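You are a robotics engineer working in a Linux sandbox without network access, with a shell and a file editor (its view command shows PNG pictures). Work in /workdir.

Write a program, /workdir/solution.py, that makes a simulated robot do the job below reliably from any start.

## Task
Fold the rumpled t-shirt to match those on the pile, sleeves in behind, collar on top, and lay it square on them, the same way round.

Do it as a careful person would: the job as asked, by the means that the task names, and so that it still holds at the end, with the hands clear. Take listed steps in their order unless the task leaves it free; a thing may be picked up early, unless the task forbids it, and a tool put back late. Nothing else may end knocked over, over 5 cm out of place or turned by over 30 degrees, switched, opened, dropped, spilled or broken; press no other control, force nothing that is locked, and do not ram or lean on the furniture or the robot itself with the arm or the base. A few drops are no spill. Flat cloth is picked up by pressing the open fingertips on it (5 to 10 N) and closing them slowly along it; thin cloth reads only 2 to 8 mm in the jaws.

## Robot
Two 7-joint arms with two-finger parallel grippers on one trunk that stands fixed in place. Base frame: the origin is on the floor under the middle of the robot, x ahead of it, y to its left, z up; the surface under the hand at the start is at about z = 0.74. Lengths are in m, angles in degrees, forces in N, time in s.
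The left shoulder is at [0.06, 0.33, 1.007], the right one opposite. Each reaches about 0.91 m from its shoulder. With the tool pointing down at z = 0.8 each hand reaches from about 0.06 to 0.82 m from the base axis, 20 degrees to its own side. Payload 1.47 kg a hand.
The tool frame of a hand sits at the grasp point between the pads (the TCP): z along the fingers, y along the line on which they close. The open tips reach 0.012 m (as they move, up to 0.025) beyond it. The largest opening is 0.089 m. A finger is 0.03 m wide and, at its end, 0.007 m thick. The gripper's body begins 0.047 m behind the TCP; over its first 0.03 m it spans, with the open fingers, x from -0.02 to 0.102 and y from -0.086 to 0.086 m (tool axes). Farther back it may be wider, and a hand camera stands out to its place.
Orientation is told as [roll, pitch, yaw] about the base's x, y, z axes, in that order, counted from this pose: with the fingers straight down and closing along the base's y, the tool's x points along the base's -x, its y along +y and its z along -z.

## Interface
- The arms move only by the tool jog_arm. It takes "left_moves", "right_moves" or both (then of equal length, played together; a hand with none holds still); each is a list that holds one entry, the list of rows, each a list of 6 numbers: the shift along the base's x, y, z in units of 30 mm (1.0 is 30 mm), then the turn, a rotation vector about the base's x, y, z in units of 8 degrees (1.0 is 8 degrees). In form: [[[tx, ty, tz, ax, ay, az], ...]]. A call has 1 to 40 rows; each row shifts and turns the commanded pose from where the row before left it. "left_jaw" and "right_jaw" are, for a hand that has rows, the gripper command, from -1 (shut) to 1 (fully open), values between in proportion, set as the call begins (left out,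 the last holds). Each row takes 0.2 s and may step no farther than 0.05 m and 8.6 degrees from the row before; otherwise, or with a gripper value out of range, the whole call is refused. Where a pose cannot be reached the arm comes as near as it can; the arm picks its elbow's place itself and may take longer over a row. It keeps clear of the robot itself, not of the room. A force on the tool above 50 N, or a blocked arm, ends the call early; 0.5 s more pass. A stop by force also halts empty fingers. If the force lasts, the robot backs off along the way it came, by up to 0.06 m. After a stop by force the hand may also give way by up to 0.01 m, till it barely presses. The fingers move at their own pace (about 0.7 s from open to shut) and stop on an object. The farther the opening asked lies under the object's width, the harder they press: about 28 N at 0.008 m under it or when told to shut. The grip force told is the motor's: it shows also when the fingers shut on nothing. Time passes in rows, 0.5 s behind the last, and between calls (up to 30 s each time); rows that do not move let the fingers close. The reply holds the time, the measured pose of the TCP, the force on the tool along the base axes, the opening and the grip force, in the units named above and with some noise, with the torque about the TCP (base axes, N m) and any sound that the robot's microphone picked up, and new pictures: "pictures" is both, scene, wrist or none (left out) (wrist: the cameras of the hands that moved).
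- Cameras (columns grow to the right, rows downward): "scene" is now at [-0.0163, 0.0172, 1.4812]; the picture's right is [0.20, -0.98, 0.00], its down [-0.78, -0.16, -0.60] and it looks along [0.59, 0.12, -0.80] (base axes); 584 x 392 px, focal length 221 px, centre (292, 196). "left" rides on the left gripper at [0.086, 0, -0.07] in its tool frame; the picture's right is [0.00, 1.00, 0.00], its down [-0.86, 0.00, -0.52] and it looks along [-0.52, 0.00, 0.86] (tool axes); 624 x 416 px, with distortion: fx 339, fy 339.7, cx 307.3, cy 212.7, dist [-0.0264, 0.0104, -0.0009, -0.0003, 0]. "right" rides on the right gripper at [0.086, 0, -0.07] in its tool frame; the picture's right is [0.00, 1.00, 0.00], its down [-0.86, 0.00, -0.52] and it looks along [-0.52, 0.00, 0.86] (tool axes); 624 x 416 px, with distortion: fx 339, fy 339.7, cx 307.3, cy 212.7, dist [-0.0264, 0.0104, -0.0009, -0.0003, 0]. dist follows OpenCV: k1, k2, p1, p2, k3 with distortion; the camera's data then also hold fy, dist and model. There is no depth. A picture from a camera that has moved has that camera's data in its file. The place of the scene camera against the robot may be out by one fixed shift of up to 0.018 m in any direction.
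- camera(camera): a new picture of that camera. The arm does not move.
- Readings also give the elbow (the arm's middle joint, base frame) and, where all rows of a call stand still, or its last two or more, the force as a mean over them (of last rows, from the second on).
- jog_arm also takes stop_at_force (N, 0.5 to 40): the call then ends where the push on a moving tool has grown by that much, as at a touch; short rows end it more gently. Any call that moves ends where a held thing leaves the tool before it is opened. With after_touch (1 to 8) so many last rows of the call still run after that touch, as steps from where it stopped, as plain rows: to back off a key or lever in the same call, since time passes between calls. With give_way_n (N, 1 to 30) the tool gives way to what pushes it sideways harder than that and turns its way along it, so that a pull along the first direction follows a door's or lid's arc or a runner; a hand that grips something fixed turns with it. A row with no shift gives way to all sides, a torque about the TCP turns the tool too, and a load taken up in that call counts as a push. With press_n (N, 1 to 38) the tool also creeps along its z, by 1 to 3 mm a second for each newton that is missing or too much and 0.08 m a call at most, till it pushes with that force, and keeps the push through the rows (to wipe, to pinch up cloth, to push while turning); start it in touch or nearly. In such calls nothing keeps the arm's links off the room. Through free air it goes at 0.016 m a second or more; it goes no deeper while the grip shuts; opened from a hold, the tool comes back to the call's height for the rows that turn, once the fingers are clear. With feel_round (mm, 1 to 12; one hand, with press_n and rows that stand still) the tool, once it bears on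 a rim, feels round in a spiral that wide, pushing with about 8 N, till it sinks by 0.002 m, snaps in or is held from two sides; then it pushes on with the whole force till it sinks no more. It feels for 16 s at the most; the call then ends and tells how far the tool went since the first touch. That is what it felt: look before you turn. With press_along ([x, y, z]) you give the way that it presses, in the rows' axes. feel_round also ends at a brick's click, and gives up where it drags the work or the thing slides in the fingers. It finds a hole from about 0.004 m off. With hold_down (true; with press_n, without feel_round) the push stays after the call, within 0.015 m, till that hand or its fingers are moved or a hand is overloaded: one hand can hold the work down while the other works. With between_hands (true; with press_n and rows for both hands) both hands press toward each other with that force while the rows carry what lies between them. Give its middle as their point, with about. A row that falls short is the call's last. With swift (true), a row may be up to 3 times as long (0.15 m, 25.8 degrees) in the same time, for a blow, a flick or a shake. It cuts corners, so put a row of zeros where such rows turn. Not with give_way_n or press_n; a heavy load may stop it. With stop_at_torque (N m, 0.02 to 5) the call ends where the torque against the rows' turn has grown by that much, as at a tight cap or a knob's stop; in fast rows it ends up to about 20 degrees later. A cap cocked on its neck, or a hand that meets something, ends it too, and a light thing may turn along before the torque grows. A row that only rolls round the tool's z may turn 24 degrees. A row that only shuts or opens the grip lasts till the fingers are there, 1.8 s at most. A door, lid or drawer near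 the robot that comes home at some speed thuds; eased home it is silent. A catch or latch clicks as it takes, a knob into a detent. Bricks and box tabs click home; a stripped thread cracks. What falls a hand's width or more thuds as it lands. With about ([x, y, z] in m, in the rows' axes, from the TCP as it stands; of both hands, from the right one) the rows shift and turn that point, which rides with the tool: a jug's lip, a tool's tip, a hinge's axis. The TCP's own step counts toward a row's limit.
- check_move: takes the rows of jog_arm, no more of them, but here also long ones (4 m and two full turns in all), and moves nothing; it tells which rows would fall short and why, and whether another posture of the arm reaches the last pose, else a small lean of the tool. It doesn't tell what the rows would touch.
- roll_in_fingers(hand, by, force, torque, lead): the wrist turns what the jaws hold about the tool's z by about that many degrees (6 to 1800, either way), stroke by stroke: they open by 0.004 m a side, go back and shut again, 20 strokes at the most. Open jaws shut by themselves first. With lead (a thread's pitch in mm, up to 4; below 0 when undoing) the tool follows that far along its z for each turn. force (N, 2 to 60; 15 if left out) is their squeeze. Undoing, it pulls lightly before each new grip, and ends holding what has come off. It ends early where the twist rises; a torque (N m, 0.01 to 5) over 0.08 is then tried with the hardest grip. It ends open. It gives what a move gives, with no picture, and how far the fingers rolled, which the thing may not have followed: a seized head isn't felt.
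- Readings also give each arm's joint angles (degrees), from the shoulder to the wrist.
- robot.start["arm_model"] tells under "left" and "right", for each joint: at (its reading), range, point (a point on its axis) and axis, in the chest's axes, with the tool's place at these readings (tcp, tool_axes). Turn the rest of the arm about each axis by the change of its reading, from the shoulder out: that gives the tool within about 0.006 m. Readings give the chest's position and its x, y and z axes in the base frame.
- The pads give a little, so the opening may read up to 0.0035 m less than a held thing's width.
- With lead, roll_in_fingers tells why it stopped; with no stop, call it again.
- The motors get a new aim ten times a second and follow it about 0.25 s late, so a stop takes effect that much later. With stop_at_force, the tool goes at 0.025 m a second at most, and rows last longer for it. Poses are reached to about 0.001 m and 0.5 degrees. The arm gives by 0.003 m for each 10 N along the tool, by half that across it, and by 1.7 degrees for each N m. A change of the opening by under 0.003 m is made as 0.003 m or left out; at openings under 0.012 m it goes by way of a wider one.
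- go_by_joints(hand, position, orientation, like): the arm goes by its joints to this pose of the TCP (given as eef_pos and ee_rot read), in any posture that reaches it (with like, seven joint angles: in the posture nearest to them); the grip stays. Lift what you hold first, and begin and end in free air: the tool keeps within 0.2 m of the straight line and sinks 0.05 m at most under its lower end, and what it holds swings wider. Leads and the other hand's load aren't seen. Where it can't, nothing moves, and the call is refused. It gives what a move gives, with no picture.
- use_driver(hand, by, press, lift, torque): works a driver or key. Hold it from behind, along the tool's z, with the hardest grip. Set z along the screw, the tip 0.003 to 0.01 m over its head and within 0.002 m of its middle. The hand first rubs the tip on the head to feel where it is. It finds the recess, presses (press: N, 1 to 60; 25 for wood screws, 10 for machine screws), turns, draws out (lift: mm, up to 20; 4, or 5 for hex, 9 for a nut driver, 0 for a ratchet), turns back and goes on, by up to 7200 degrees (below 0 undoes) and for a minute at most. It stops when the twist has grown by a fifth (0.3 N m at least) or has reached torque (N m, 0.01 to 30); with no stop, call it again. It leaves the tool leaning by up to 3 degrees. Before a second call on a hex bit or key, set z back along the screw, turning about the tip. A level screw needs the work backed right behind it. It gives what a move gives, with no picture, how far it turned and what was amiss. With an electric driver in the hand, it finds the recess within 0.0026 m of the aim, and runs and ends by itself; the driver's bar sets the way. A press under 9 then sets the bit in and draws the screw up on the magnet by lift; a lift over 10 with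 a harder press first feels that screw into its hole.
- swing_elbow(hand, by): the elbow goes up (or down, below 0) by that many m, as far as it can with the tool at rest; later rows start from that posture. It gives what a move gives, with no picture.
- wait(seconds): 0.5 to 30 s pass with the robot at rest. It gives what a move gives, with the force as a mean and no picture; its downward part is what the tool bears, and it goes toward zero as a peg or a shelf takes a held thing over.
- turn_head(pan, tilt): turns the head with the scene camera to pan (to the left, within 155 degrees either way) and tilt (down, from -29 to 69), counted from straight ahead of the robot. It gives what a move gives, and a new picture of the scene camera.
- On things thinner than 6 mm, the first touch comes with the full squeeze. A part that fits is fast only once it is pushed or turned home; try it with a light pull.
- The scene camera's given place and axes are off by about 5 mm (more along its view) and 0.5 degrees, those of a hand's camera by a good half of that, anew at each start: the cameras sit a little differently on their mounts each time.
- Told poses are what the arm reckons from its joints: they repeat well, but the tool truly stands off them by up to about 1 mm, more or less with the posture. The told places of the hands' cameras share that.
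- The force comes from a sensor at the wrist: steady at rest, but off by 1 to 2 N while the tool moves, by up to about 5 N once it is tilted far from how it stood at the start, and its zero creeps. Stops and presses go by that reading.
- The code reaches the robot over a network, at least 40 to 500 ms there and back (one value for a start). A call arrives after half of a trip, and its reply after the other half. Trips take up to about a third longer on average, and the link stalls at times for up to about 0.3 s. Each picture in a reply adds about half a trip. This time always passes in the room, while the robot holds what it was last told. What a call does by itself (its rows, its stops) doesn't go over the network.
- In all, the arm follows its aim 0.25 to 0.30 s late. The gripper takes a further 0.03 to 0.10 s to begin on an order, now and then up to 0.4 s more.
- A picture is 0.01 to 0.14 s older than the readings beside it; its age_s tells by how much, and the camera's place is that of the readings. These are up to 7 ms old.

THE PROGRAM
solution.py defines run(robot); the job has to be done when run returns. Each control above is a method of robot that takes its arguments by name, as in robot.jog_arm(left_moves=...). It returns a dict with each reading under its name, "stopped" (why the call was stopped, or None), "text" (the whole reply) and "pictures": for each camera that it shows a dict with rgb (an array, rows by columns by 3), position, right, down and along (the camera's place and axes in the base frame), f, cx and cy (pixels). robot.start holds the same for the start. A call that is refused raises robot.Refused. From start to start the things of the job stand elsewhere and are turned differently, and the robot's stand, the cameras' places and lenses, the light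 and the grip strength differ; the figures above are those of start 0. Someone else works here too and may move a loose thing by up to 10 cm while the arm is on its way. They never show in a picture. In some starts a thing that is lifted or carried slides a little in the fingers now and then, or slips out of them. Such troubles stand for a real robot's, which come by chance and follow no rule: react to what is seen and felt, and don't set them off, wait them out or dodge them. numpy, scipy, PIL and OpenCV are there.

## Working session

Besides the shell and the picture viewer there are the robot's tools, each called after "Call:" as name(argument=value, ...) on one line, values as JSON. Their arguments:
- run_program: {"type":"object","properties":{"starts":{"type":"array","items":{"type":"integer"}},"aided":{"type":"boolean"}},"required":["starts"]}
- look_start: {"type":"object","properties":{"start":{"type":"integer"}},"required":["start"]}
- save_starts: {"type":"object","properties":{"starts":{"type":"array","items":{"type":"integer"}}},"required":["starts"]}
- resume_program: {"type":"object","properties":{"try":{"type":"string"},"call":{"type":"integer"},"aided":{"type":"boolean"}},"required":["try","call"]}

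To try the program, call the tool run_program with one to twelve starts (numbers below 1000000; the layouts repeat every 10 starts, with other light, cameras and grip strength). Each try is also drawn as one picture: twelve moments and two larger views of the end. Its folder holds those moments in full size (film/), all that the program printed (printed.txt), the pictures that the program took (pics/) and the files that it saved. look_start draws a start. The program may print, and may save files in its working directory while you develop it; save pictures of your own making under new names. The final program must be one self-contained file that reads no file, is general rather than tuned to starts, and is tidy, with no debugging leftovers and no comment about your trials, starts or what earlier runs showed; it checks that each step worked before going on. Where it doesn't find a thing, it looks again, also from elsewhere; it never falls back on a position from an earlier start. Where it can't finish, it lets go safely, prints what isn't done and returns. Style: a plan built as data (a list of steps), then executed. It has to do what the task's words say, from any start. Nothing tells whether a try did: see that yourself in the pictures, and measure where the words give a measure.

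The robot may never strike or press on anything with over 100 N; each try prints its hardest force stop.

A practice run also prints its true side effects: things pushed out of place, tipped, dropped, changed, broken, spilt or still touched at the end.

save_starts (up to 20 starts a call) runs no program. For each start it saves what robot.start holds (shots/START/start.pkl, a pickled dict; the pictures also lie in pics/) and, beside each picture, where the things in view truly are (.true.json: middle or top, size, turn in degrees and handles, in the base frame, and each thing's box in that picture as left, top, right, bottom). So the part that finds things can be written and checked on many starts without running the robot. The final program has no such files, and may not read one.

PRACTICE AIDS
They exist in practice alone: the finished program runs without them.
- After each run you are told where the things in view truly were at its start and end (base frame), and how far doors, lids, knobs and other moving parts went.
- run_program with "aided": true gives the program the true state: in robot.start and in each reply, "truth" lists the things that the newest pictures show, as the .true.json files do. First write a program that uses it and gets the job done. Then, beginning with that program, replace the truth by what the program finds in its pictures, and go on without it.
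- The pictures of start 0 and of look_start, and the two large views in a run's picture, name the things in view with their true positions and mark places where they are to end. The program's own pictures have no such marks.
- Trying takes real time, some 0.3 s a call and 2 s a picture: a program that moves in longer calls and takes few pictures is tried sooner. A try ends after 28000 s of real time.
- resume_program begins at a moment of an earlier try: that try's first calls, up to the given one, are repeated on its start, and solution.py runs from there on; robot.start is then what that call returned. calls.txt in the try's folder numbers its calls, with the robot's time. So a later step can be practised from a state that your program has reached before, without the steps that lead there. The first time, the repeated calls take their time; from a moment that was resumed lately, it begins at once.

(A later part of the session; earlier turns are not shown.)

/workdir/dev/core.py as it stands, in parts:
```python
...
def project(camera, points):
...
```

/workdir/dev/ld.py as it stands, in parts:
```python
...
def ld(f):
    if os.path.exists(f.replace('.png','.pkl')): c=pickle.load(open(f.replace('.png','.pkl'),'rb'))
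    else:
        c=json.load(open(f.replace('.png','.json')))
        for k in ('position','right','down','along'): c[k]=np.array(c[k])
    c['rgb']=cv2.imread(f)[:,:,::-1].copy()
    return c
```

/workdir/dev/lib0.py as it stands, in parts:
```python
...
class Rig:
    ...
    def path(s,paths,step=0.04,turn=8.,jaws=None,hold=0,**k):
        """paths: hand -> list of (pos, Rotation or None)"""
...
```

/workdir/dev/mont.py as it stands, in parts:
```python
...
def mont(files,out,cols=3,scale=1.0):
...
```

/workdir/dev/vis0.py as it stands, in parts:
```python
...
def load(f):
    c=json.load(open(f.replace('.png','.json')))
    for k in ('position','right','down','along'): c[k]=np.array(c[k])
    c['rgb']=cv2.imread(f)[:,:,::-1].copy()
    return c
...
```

View /workdir/start0/pics/000_scene.png

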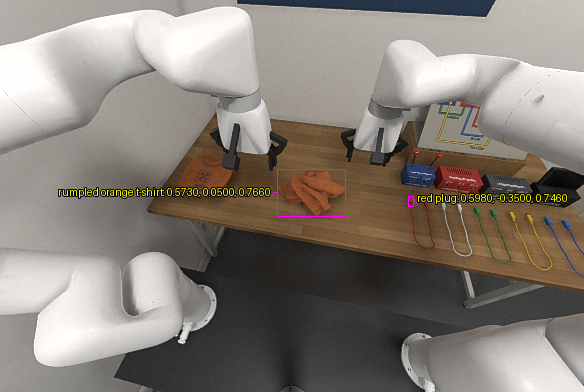

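```bash
cd /workdir/dev && python3 stages.py 10 190 2,14 ../runs/008_start{0,2,7,9,15} && cp /tmp/m.png /tmp/m1.png && cat looks.py ld.py mont.py && grep -v "^[0-9]" ../runs/008_start0/log.txt | cut -c1-260 | head -60
```

```text
import sys,glob,re,ast
from a_core import *
from ld import ld
from mont import mont
def truths(d):
    T={};n=0
    for l in open(d+'/log.txt'):
        if l[0].isdigit(): n=int(l.split()[0])
        if l.startswith('   truth'): T[n]=ast.literal_eval(l[9:])
    return T
def lookpics(d):
    out=[]
    for f in sorted(glob.glob(d+'/c*_left.png')):
        g=f.replace('_left','_right')
        if os.path.exists(g):
            c=ld(f)
            if c['position'][2]>1.2: out.append((int(re.search(r'c(\d+)_left',f).group(1)),c,ld(g)))
    return out
import os
def tile(d,n,cl,cr,T,half=(0.36,0.4),scale=1.0,ctr=None):
    v=View(cl); im=np.clip(v.rgb[:,:,::-1]*1.1,0,255).astype(np.uint8).copy()
    t=T.get(n)
    if t:
        for k,p in enumerate(t['own_corners']+[t['neck']]):
            q=to_cell(p[:2]).astype(int); cv2.circle(im,tuple(map(int,q)),4,[(0,255,0),(0,255,0),(255,255,0),(255,255,0),(255,255,255)][k],-1 if k%2==0 else 1)
    if ctr is None: ctr=(cl['position'][0]+0.22,(cl['position'][1]+cr['position'][1])/2)
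    q=to_cell(ctr).astype(int); a,b=int(half[0]/RES),int(half[1]/RES)
    im=cv2.copyMakeBorder(im,200,200,200,200,0)[q[1]-a+200:q[1]+a+200,q[0]-b+200:q[0]+b+200].copy()
    im=cv2.resize(im,None,fx=scale,fy=scale,interpolation=cv2.INTER_AREA)
    cv2.putText(im,d.split('start')[-1]+' c%d'%n,(3,14),0,0.5,(255,255,255),1)
    return im
if __name__=="__main__":
    cols=int(sys.argv[1]); scale=float(sys.argv[2]); sl=eval('slice(%s)'%sys.argv[3]); ims=[]
    for d in sys.argv[4:]:
        T=truths(d); row=[tile(d,n,a,b,T,scale=scale) for n,a,b in lookpics(d)[sl]]
        per=len(range(100)[sl]) if len(range(100)[sl])<20 else len(row)
        ims+=row+[np.zeros((8,8,3),np.uint8)]*(per-len(row))
    mont(ims,'/tmp/m.png',cols)
import pickle,cv2,numpy as np,json,os
def ld(f):
    if os.path.exists(f.replace('.png','.pkl')): c=pickle.load(open(f.replace('.png','.pkl'),'rb'))
    else:
        c=json.load(open(f.replace('.png','.json')))
        for k in ('position','right','down','along'): c[k]=np.array(c[k])
    c['rgb']=cv2.imread(f)[:,:,::-1].copy()
    return c
import sys,numpy as np,cv2
def mont(files,out,cols=3,scale=1.0):
    ims=[]
    for f in files:
        im=cv2.imread(f) if isinstance(f,str) else f
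        if im is None: continue
        im=cv2.resize(im,None,fx=scale,fy=scale,interpolation=cv2.INTER_AREA if scale<1 else cv2.INTER_CUBIC)
        if isinstance(f,str): cv2.putText(im,"/".join(f.split('/')[-3:]).replace('/pics','').replace('.png','')[-40:],(3,12),0,0.42,(255,255,255),1)
        ims.append(im)
    h=max(i.shape[0] for i in ims); w=max(i.shape[1] for i in ims)
    rows=(len(ims)+cols-1)//cols
    M=np.zeros((rows*h,cols*w,3),np.uint8)
    for k,i in enumerate(ims): M[k//cols*h:k//cols*h+i.shape[0],k%cols*w:k%cols*w+i.shape[1]]=i
    cv2.imwrite(out,M)
if __name__=="__main__":
    mont(sys.argv[4:],sys.argv[1],int(sys.argv[2]),float(sys.argv[3]))
variant {'pinch': (0.03, 0.008), 'drop': 0.045, 'fdrop': 0.04, 'uv': (0.14, 0.36), 'lift': 0.035, 'travel': 0.075, 'way': 0, 'press': 3}
   truth {'centre': [0.573, 0.05, 0.766], 'corners': [[0.449, 0.016, 0.745], [0.581, -0.083, 0.77], [0.687, 0.086, 0.743], [0.558, 0.199, 0.748]], 'top_z': 0.82, 'own_corners': [[0.518, 0.026, 0.746], [0.544, 0.074, 0.742], [0.583, 0.017, 0.741], [0.57, 0.196,
   truth {'centre': [0.573, 0.05, 0.766], 'corners': [[0.449, 0.016, 0.745], [0.581, -0.083, 0.77], [0.687, 0.086, 0.743], [0.558, 0.199, 0.748]], 'top_z': 0.82, 'own_corners': [[0.518, 0.026, 0.746], [0.544, 0.074, 0.742], [0.583, 0.017, 0.741], [0.57, 0.196,
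   truth {'centre': [0.573, 0.05, 0.766], 'corners': [[0.449, 0.016, 0.745], [0.581, -0.083, 0.77], [0.687, 0.086, 0.743], [0.558, 0.199, 0.748]], 'top_z': 0.82, 'own_corners': [[0.518, 0.026, 0.746], [0.544, 0.074, 0.742], [0.583, 0.017, 0.741], [0.57, 0.196,
bench [ 0.346  0.69   0.414 -0.328]
   truth {'centre': [0.573, 0.05, 0.766], 'corners': [[0.449, 0.016, 0.745], [0.581, -0.083, 0.77], [0.687, 0.086, 0.743], [0.558, 0.199, 0.748]], 'top_z': 0.82, 'own_corners': [[0.518, 0.026, 0.746], [0.544, 0.074, 0.742], [0.583, 0.017, 0.741], [0.57, 0.196,
risk 0.0 {'left': (np.int64(0), [-19.0, -34.0, -1.0, 134.0, 5.0, 49.0, -22.0])}
   truth {'centre': [0.573, 0.05, 0.766], 'corners': [[0.449, 0.016, 0.745], [0.581, -0.083, 0.77], [0.687, 0.086, 0.743], [0.558, 0.199, 0.748]], 'top_z': 0.82, 'own_corners': [[0.518, 0.026, 0.746], [0.544, 0.074, 0.742], [0.583, 0.017, 0.741], [0.57, 0.196,
   truth {'centre': [0.573, 0.05, 0.766], 'corners': [[0.449, 0.016, 0.745], [0.581, -0.083, 0.77], [0.687, 0.086, 0.743], [0.558, 0.199, 0.748]], 'top_z': 0.82, 'own_corners': [[0.518, 0.026, 0.746], [0.544, 0.074, 0.742], [0.583, 0.017, 0.741], [0.57, 0.196,
pile [0.55483565 0.51153608] [0.22903135 0.2063158 ] 1.5 0.0035205575619960544 print [0.51154418 0.5184739 ]
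   truth {'centre': [0.573, 0.05, 0.766], 'corners': [[0.449, 0.016, 0.745], [0.581, -0.083, 0.77], [0.687, 0.086, 0.743], [0.558, 0.199, 0.748]], 'top_z': 0.82, 'own_corners': [[0.518, 0.026, 0.746], [0.544, 0.074, 0.742], [0.583, 0.017, 0.741], [0.57, 0.196,
   truth {'centre': [0.573, 0.05, 0.766], 'corners': [[0.449, 0.016, 0.745], [0.581, -0.083, 0.77], [0.687, 0.086, 0.743], [0.558, 0.199, 0.748]], 'top_z': 0.82, 'own_corners': [[0.518, 0.026, 0.746], [0.544, 0.074, 0.742], [0.583, 0.017, 0.741], [0.57, 0.196,
   truth {'centre': [0.573, 0.05, 0.766], 'corners': [[0.449, 0.016, 0.745], [0.581, -0.083, 0.77], [0.687, 0.086, 0.743], [0.558, 0.199, 0.748]], 'top_z': 0.82, 'own_corners': [[0.518, 0.026, 0.746], [0.544, 0.074, 0.742], [0.583, 0.017, 0.741], [0.57, 0.196,
area 0.0355 print 0.0
fit [0.685 0.242] -120.9 miss 0.0074 warp 0.1319 overlap 0.205
risk 0.0 {'left': (np.int64(180), [14.0, 7.0, 0.0, 101.0, 0.0, 72.0, 111.0]), 'right': (np.int64(180), [22.0, 19.0, -0.0, 86.0, 0.0, 75.0, -75.0])}
   truth {'centre': [0.573, 0.05, 0.766], 'corners': [[0.449, 0.016, 0.745], [0.581, -0.083, 0.77], [0.687, 0.086, 0.743], [0.558, 0.199, 0.748]], 'top_z': 0.82, 'own_corners': [[0.518, 0.026, 0.746], [0.544, 0.074, 0.742], [0.583, 0.017, 0.741], [0.57, 0.196,
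   truth {'centre': [0.573, 0.05, 0.766], 'corners': [[0.449, 0.016, 0.745], [0.581, -0.083, 0.77], [0.687, 0.086, 0.743], [0.558, 0.199, 0.748]], 'top_z': 0.82, 'own_corners': [[0.518, 0.026, 0.746], [0.544, 0.074, 0.742], [0.583, 0.017, 0.741], [0.57, 0.196,
   truth {'centre': [0.573, 0.05, 0.766], 'corners': [[0.449, 0.016, 0.745], [0.581, -0.083, 0.77], [0.687, 0.086, 0.743], [0.558, 0.199, 0.748]], 'top_z': 0.82, 'own_corners': [[0.518, 0.026, 0.746], [0.544, 0.074, 0.742], [0.583, 0.017, 0.741], [0.57, 0.196,
   truth {'centre': [0.572, 0.048, 0.765], 'corners': [[0.449, 0.016, 0.745], [0.587, -0.083, 0.753], [0.687, 0.086, 0.744], [0.559, 0.199, 0.747]], 'top_z': 0.818, 'own_corners': [[0.518, 0.026, 0.746], [0.544, 0.074, 0.742], [0.583, 0.017, 0.741], [0.57, 0.1
   truth {'centre': [0.572, 0.048, 0.765], 'corners': [[0.449, 0.016, 0.745], [0.585, -0.083, 0.751], [0.687, 0.086, 0.744], [0.559, 0.2, 0.746]], 'top_z': 0.817, 'own_corners': [[0.518, 0.026, 0.746], [0.544, 0.074, 0.742], [0.583, 0.017, 0.741], [0.571, 0.19
   truth {'centre': [0.574, 0.048, 0.765], 'corners': [[0.449, 0.015, 0.745], [0.59, -0.079, 0.756], [0.687, 0.086, 0.743], [0.557, 0.199, 0.751]], 'top_z': 0.819, 'own_corners': [[0.518, 0.026, 0.746], [0.544, 0.074, 0.742], [0.583, 0.017, 0.741], [0.558, 0.1
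   truth {'centre': [0.494, 0.003, 1.062], 'corners': [[0.427, 0.098, 1.055], [0.435, -0.093, 0.964], [0.568, -0.085, 1.01], [0.5, 0.186, 1.18]], 'top_z': 1.204, 'own_corners': [[0.464, -0.002, 0.847], [0.481, -0.082, 1.014], [0.469, -0.098, 1.024], [0.501, 0.
   truth {'centre': [0.497, -0.01, 1.106], 'corners': [[0.494, -0.212, 1.168], [0.524, -0.211, 1.035], [0.5, 0.304, 1.183], [0.5, 0.304, 1.183]], 'top_z': 1.205, 'own_corners': [[0.484, 0.046, 0.916], [0.491, -0.172, 1.011], [0.518, -0.2, 1.019], [0.5, 0.299, 
span 0.46690122154782604
   truth {'centre': [0.458, -0.012, 0.751], 'corners': [[0.382, -0.206, 0.756], [0.549, -0.214, 0.742], [0.646, 0.043, 0.746], [0.387, 0.298, 0.768]], 'top_z': 0.791, 'own_corners': [[0.646, 0.043, 0.746], [0.538, -0.189, 0.741], [0.552, -0.205, 0.744], [0.387
   truth {'centre': [0.456, -0.015, 0.747], 'corners': [[0.366, -0.208, 0.76], [0.549, -0.215, 0.742], [0.646, 0.043, 0.746], [0.369, 0.277, 0.745]], 'top_z': 0.769, 'own_corners': [[0.646, 0.043, 0.746], [0.538, -0.189, 0.741], [0.552, -0.205, 0.744], [0.371,
   truth {'centre': [0.456, -0.015, 0.747], 'corners': [[0.366, -0.208, 0.76], [0.549, -0.215, 0.742], [0.646, 0.043, 0.746], [0.369, 0.277, 0.745]], 'top_z': 0.769, 'own_corners': [[0.646, 0.043, 0.746], [0.538, -0.189, 0.741], [0.552, -0.205, 0.744], [0.371,
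   truth {'centre': [0.456, -0.015, 0.747], 'corners': [[0.366, -0.208, 0.76], [0.549, -0.215, 0.742], [0.646, 0.043, 0.746], [0.369, 0.277, 0.745]], 'top_z': 0.769, 'own_corners': [[0.646, 0.043, 0.746], [0.538, -0.189, 0.741], [0.552, -0.205, 0.744], [0.371,
   truth {'centre': [0.456, -0.015, 0.747], 'corners': [[0.366, -0.208, 0.76], [0.549, -0.215, 0.742], [0.646, 0.043, 0.746], [0.369, 0.277, 0.745]], 'top_z': 0.769, 'own_corners': [[0.646, 0.043, 0.746], [0.538, -0.189, 0.741], [0.552, -0.205, 0.744], [0.371,
   truth {'centre': [0.456, -0.015, 0.747], 'corners': [[0.366, -0.208, 0.76], [0.549, -0.215, 0.742], [0.646, 0.043, 0.746], [0.369, 0.277, 0.745]], 'top_z': 0.769, 'own_corners': [[0.646, 0.043, 0.746], [0.538, -0.189, 0.741], [0.552, -0.205, 0.744], [0.371,
area 0.0884 print 0.0035
fit [ 0.697 -0.076] 166.8 miss 0.0066 warp 0.0765 overlap 0.492
bulk [np.float64(0.0029159999999999998), np.float64(0.005592)]
risk 0.0 {'left': (np.int64(0), [11.0, -17.0, 0.0, 128.0, -0.0, 70.0, -31.0]), 'right': (np.int64(0), [21.0, 26.0, -0.0, 75.0, 0.0, 79.0, 63.0])}
   truth {'centre': [0.456, -0.015, 0.747], 'corners': [[0.366, -0.208, 0.76], [0.549, -0.215, 0.742], [0.646, 0.043, 0.746], [0.369, 0.277, 0.745]], 'top_z': 0.769, 'own_corners': [[0.646, 0.043, 0.746], [0.538, -0.189, 0.741], [0.552, -0.205, 0.744], [0.371,
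   truth {'centre': [0.456, -0.015, 0.747], 'corners': [[0.366, -0.208, 0.76], [0.549, -0.215, 0.742], [0.646, 0.043, 0.746], [0.369, 0.277, 0.745]], 'top_z': 0.769, 'own_corners': [[0.646, 0.043, 0.746], [0.538, -0.189, 0.741], [0.552, -0.205, 0.744], [0.371,
   truth {'centre': [0.456, -0.015, 0.747], 'corners': [[0.366, -0.208, 0.76], [0.549, -0.215, 0.742], [0.646, 0.043, 0.746], [0.369, 0.277, 0.745]], 'top_z': 0.769, 'own_corners': [[0.646, 0.043, 0.746], [0.538, -0.189, 0.741], [0.552, -0.205, 0.744], [0.371,
   truth {'centre': [0.456, -0.015, 0.747], 'corners': [[0.366, -0.208, 0.76], [0.549, -0.215, 0.742], [0.646, 0.043, 0.746], [0.368, 0.277, 0.744]], 'top_z': 0.769, 'own_corners': [[0.646, 0.043, 0.746], [0.538, -0.189, 0.741], [0.552, -0.205, 0.744], [0.37, 
   truth {'centre': [0.456, -0.015, 0.747], 'corners': [[0.366, -0.208, 0.76], [0.549, -0.215, 0.742], [0.646, 0.043, 0.741], [0.367, 0.276, 0.744]], 'top_z': 0.769, 'own_corners': [[0.646, 0.043, 0.741], [0.538, -0.189, 0.741], [0.552, -0.205, 0.744], [0.369,
   truth {'centre': [0.464, -0.005, 0.748], 'corners': [[0.361, 0.272, 0.742], [0.371, -0.195, 0.758], [0.555, -0.206, 0.742], [0.545, 0.137, 0.743]], 'top_z': 0.77, 'own_corners': [[0.633, 0.026, 0.741], [0.544, -0.185, 0.742], [0.558, -0.197, 0.743], [0.368,
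   truth {'centre': [0.484, 0.108, 0.977], 'corners': [[0.433, 0.269, 0.916], [0.459, -0.145, 0.869], [0.48, -0.144, 0.868], [0.503, 0.28, 1.167]], 'top_z': 1.193, 'own_corners': [[0.5, -0.084, 1.17], [0.466, -0.147, 0.86], [0.425, 0.209, 0.741], [0.499, 0.272
   truth {'centre': [0.495, 0.106, 0.994], 'corners': [[0.431, 0.23, 0.92], [0.5, -0.133, 0.943], [0.535, -0.126, 0.872], [0.5, 0.314, 1.173]], 'top_z': 1.194, 'own_corners': [[0.5, -0.12, 1.172], [0.523, -0.131, 0.856], [0.468, 0.181, 0.741], [0.499, 0.305, 1
span 0.39130229357145985
   truth {'centre': [0.56, 0.115, 0.747], 'corners': [[0.388, -0.124, 0.76], [0.696, -0.143, 0.748], [0.822, 0.195, 0.748], [0.388, 0.31, 0.761]], 'top_z': 0.782, 'own_corners': [[0.39, -0.113, 0.759], [0.696, -0.143, 0.748], [0.818, 0.194, 0.741], [0.388, 0.3
   truth {'centre': [0.559, 0.114, 0.746], 'corners': [[0.357, -0.113, 0.745], [0.697, -0.143, 0.748], [0.822, 0.195, 0.748], [0.375, 0.288, 0.766]], 'top_z': 0.776, 'own_corners': [[0.369, -0.109, 0.755], [0.697, -0.143, 0.748], [0.818, 0.194, 0.741], [0.389,
   truth {'centre': [0.559, 0.114, 0.746], 'corners': [[0.357, -0.113, 0.745], [0.697, -0.143, 0.748], [0.822, 0.195, 0.748], [0.375, 0.288, 0.766]], 'top_z': 0.776, 'own_corners': [[0.369, -0.109, 0.755], [0.697, -0.143, 0.748], [0.818, 0.194, 0.741], [0.388,
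   truth {'centre': [0.559, 0.114, 0.746], 'corners': [[0.357, -0.113, 0.745], [0.697, -0.143, 0.748], [0.822, 0.195, 0.748], [0.375, 0.288, 0.766]], 'top_z': 0.776, 'own_corners': [[0.369, -0.109, 0.755], [0.697, -0.143, 0.748], [0.818, 0.194, 0.741], [0.388,
   truth {'centre': [0.559, 0.114, 0.746], 'corners': [[0.357, -0.113, 0.745], [0.697, -0.143, 0.748], [0.822, 0.195, 0.748], [0.375, 0.288, 0.766]], 'top_z': 0.776, 'own_corners': [[0.369, -0.109, 0.755], [0.697, -0.143, 0.748], [0.818, 0.194, 0.741], [0.388,
   truth {'centre': [0.559, 0.114, 0.746], 'corners': [[0.357, -0.113, 0.745], [0.697, -0.143, 0.748], [0.822, 0.195, 0.748], [0.375, 0.288, 0.766]], 'top_z': 0.776, 'own_corners': [[0.369, -0.109, 0.755], [0.697, -0.143, 0.748], [0.818, 0.194, 0.741], [0.388,
area 0.1517 print 0.0042
fit [ 0.532 -0.133] 82.0 miss 0.0057 warp 0.0214 overlap 0.852
risk 0.0 {'left': (np.int64(180), [12.0, 29.0, 0.0, 71.0, -0.0, 80.0, 8.0]), 'right': (np.int64(180), [29.0, -8.0, 0.0, 118.0, 0.0, 69.0, 33.0])}
   truth {'centre': [0.559, 0.114, 0.746], 'corners': [[0.357, -0.113, 0.745], [0.697, -0.143, 0.748], [0.822, 0.195, 0.748], [0.375, 0.288, 0.766]], 'top_z': 0.776, 'own_corners': [[0.369, -0.109, 0.755], [0.697, -0.143, 0.748], [0.818, 0.194, 0.741], [0.388,
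   truth {'centre': [0.559, 0.114, 0.746], 'corners': [[0.357, -0.113, 0.745], [0.697, -0.143, 0.748], [0.822, 0.195, 0.748], [0.375, 0.288, 0.766]], 'top_z': 0.776, 'own_corners': [[0.369, -0.109, 0.755], [0.697, -0.143, 0.748], [0.818, 0.194, 0.741], [0.388,
   truth {'centre': [0.559, 0.114, 0.746], 'corners': [[0.357, -0.113, 0.745], [0.697, -0.143, 0.748], [0.822, 0.195, 0.748], [0.375, 0.288, 0.766]], 'top_z': 0.776, 'own_corners': [[0.369, -0.109, 0.755], [0.697, -0.143, 0.748], [0.818, 0.194, 0.741], [0.388,
   truth {'centre': [0.559, 0.114, 0.746], 'corners': [[0.357, -0.113, 0.742], [0.698, -0.142, 0.745], [0.822, 0.195, 0.748], [0.375, 0.288, 0.766]], 'top_z': 0.776, 'own_corners': [[0.368, -0.108, 0.754], [0.698, -0.142, 0.745], [0.818, 0.194, 0.741], [0.388,
   truth {'centre': [0.559, 0.114, 0.746], 'corners': [[0.357, -0.111, 0.746], [0.699, -0.143, 0.741], [0.822, 0.195, 0.748], [0.375, 0.288, 0.766]], 'top_z': 0.776, 'own_corners': [[0.373, -0.103, 0.754], [0.699, -0.143, 0.741], [0.818, 0.194, 0.741], [0.388,
   truth {'centre': [0.556, 0.11, 0.745], 'corners': [[0.314, 0.257, 0.723], [0.367, -0.113, 0.741], [0.702, -0.126, 0.74], [0.787, 0.231, 0.747]], 'top_z': 0.773, 'own_corners': [[0.367, -0.102, 0.754], [0.69, -0.136, 0.747], [0.818, 0.194, 0.741], [0.32, 0.2
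   truth {'centre': [0.495, 0.002, 0.965], 'corners': [[0.411, -0.166, 0.815], [0.465, -0.203, 0.826], [0.528, 0.183, 0.837], [0.472, 0.199, 0.819]], 'top_z': 1.224, 'own_corners': [[0.499, -0.164, 1.224], [0.507, 0.151, 1.208], [0.514, 0.181, 0.82], [0.457, -
```

View /tmp/m1.png

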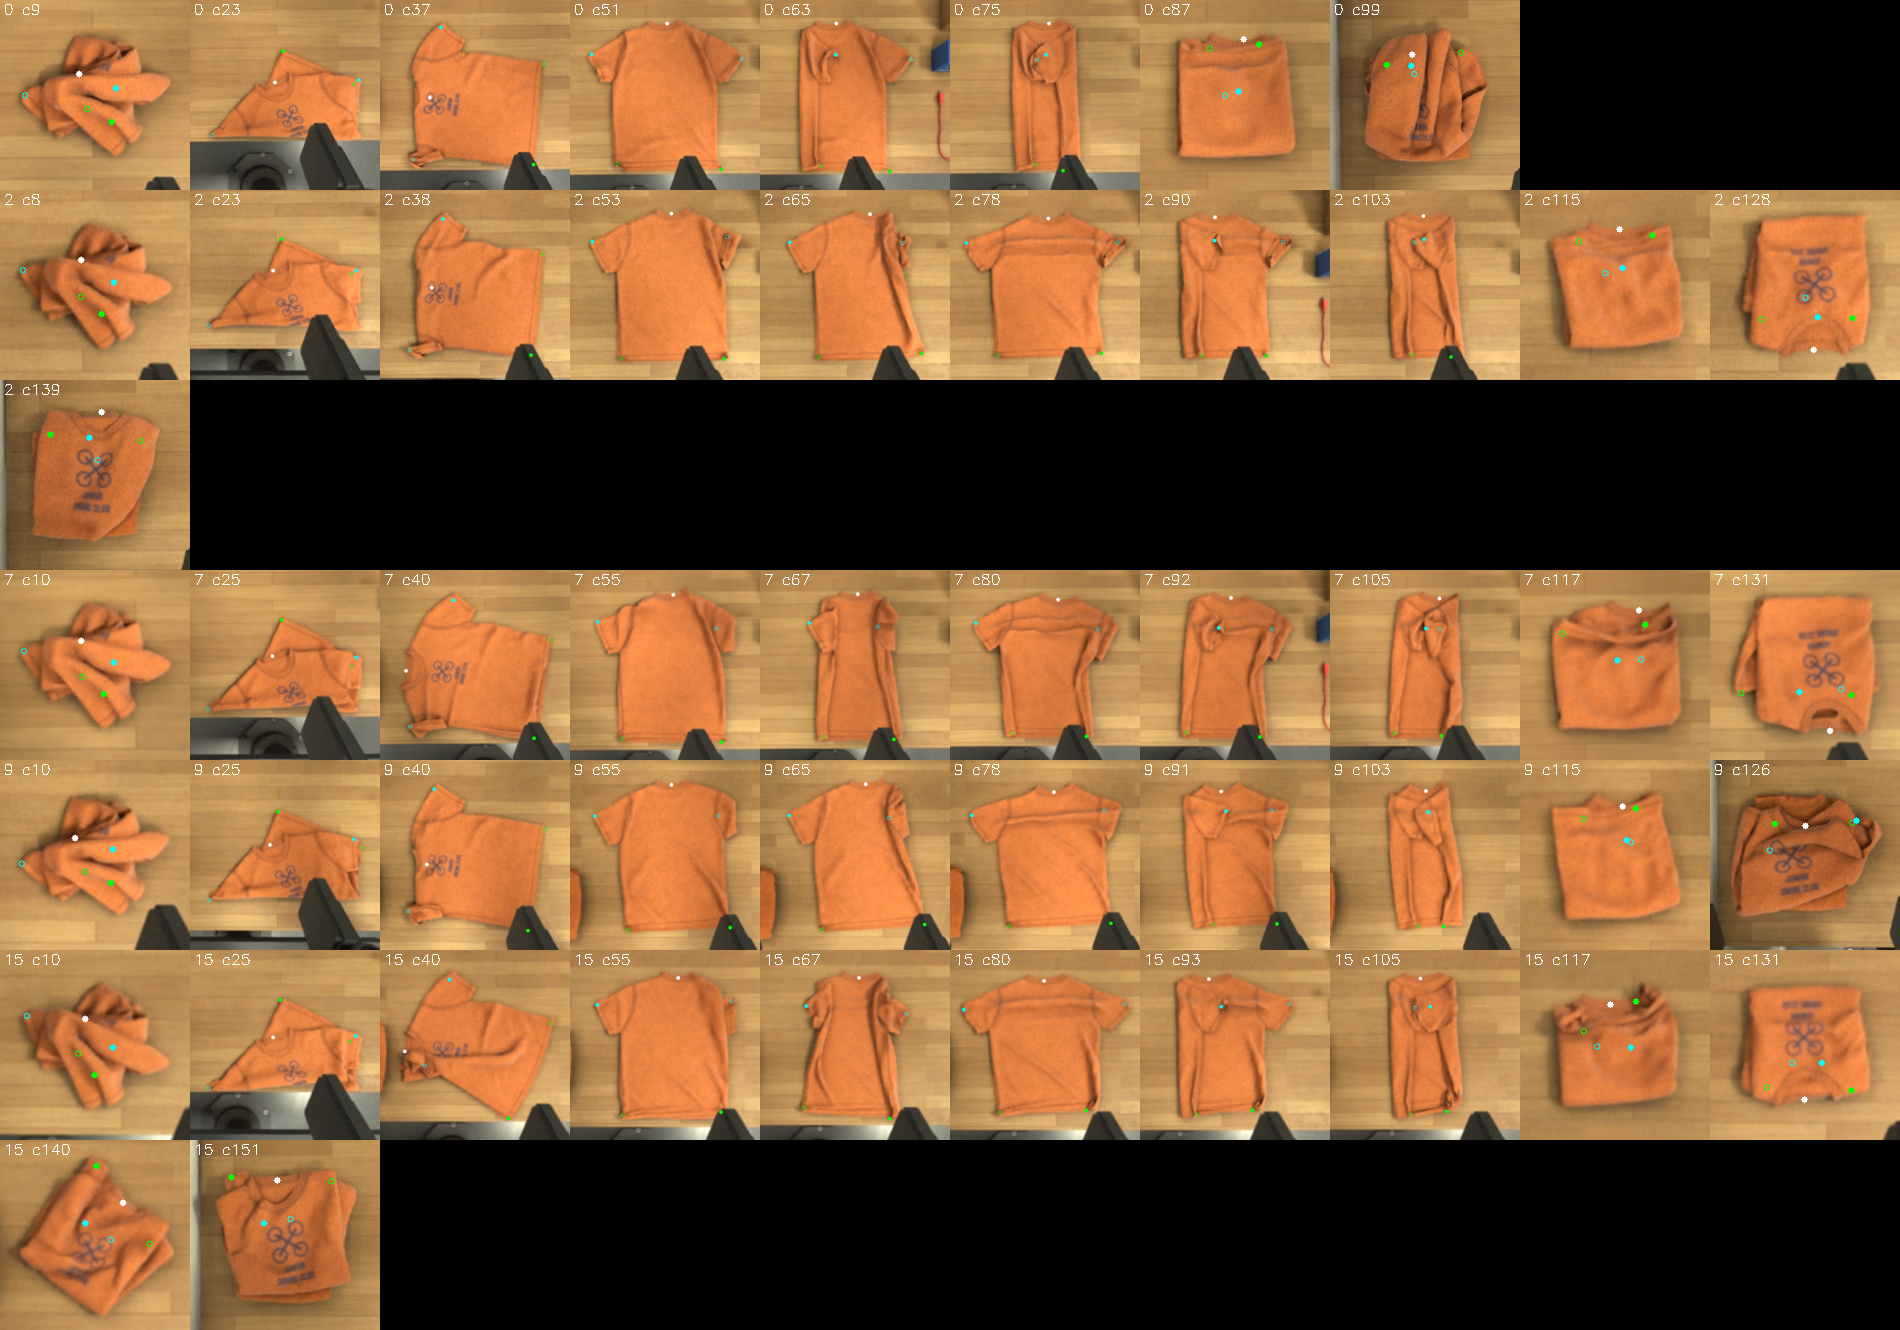

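```bash
cd /workdir/dev && cat > /tmp/v.py <<'E'
import sys; sys.path.insert(0,'/workdir/dev')
from core import *
from ld import ld
from mont import mont
ims=[]
for f,z,c in (('008_start2/c005_left.png',0.781,(0.454,0.507)),('008_start0/c006_left.png',0.781,(0.555,0.507)),('008_start2/c139_left.png',0.80,(0.454,0.507))):
    import os,glob
    f='/workdir/runs/'+f
    if not os.path.exists(f): f=sorted(glob.glob(os.path.dirname(f)+'/c*_left.png'))[1]
    cam=ld(f); g=np.arange(-0.18,0.18,0.0006); X,Y=np.meshgrid(c[0]-g,c[1]-g,indexing='ij')
    u,v=project(cam,np.dstack([X,Y,np.full(X.shape,z)])); im=cv2.remap(cam['rgb'],u,v,cv2.INTER_CUBIC)[:,:,::-1].copy()
    a=lambda d:int((0.18-d)/0.0006)
    cv2.rectangle(im,(a(0.1075),a(0.122)),(a(-0.1075),a(-0.122)),(0,255,0),1); ims.append(im)
mont(ims,'/tmp/m.png',3)
E
python3 /tmp/v.py; python3 -c "
import json;d=json.load(open('/workdir/shots/0/pics/000_scene.true.json'));print([t for t in d if 'shirt' in t['name']])" 2>&1 | cut -c1-1500; ls /workdir/shots/0 /workdir/shots/0/pics
```

```text
Traceback (most recent call last):
  File "<string>", line 2, in <module>
    import json;d=json.load(open('/workdir/shots/0/pics/000_scene.true.json'));print([t for t in d if 'shirt' in t['name']])
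                                                                                                                 ~^^^^^^^^
TypeError: string indices must be integers, not 'str'
/workdir/shots/0:
pics
start.pkl

/workdir/shots/0/pics:
000_left.json
000_left.png
000_left.true.json
000_right.json
000_right.png
000_right.true.json
000_scene.json
000_scene.png
000_scene.true.json
```

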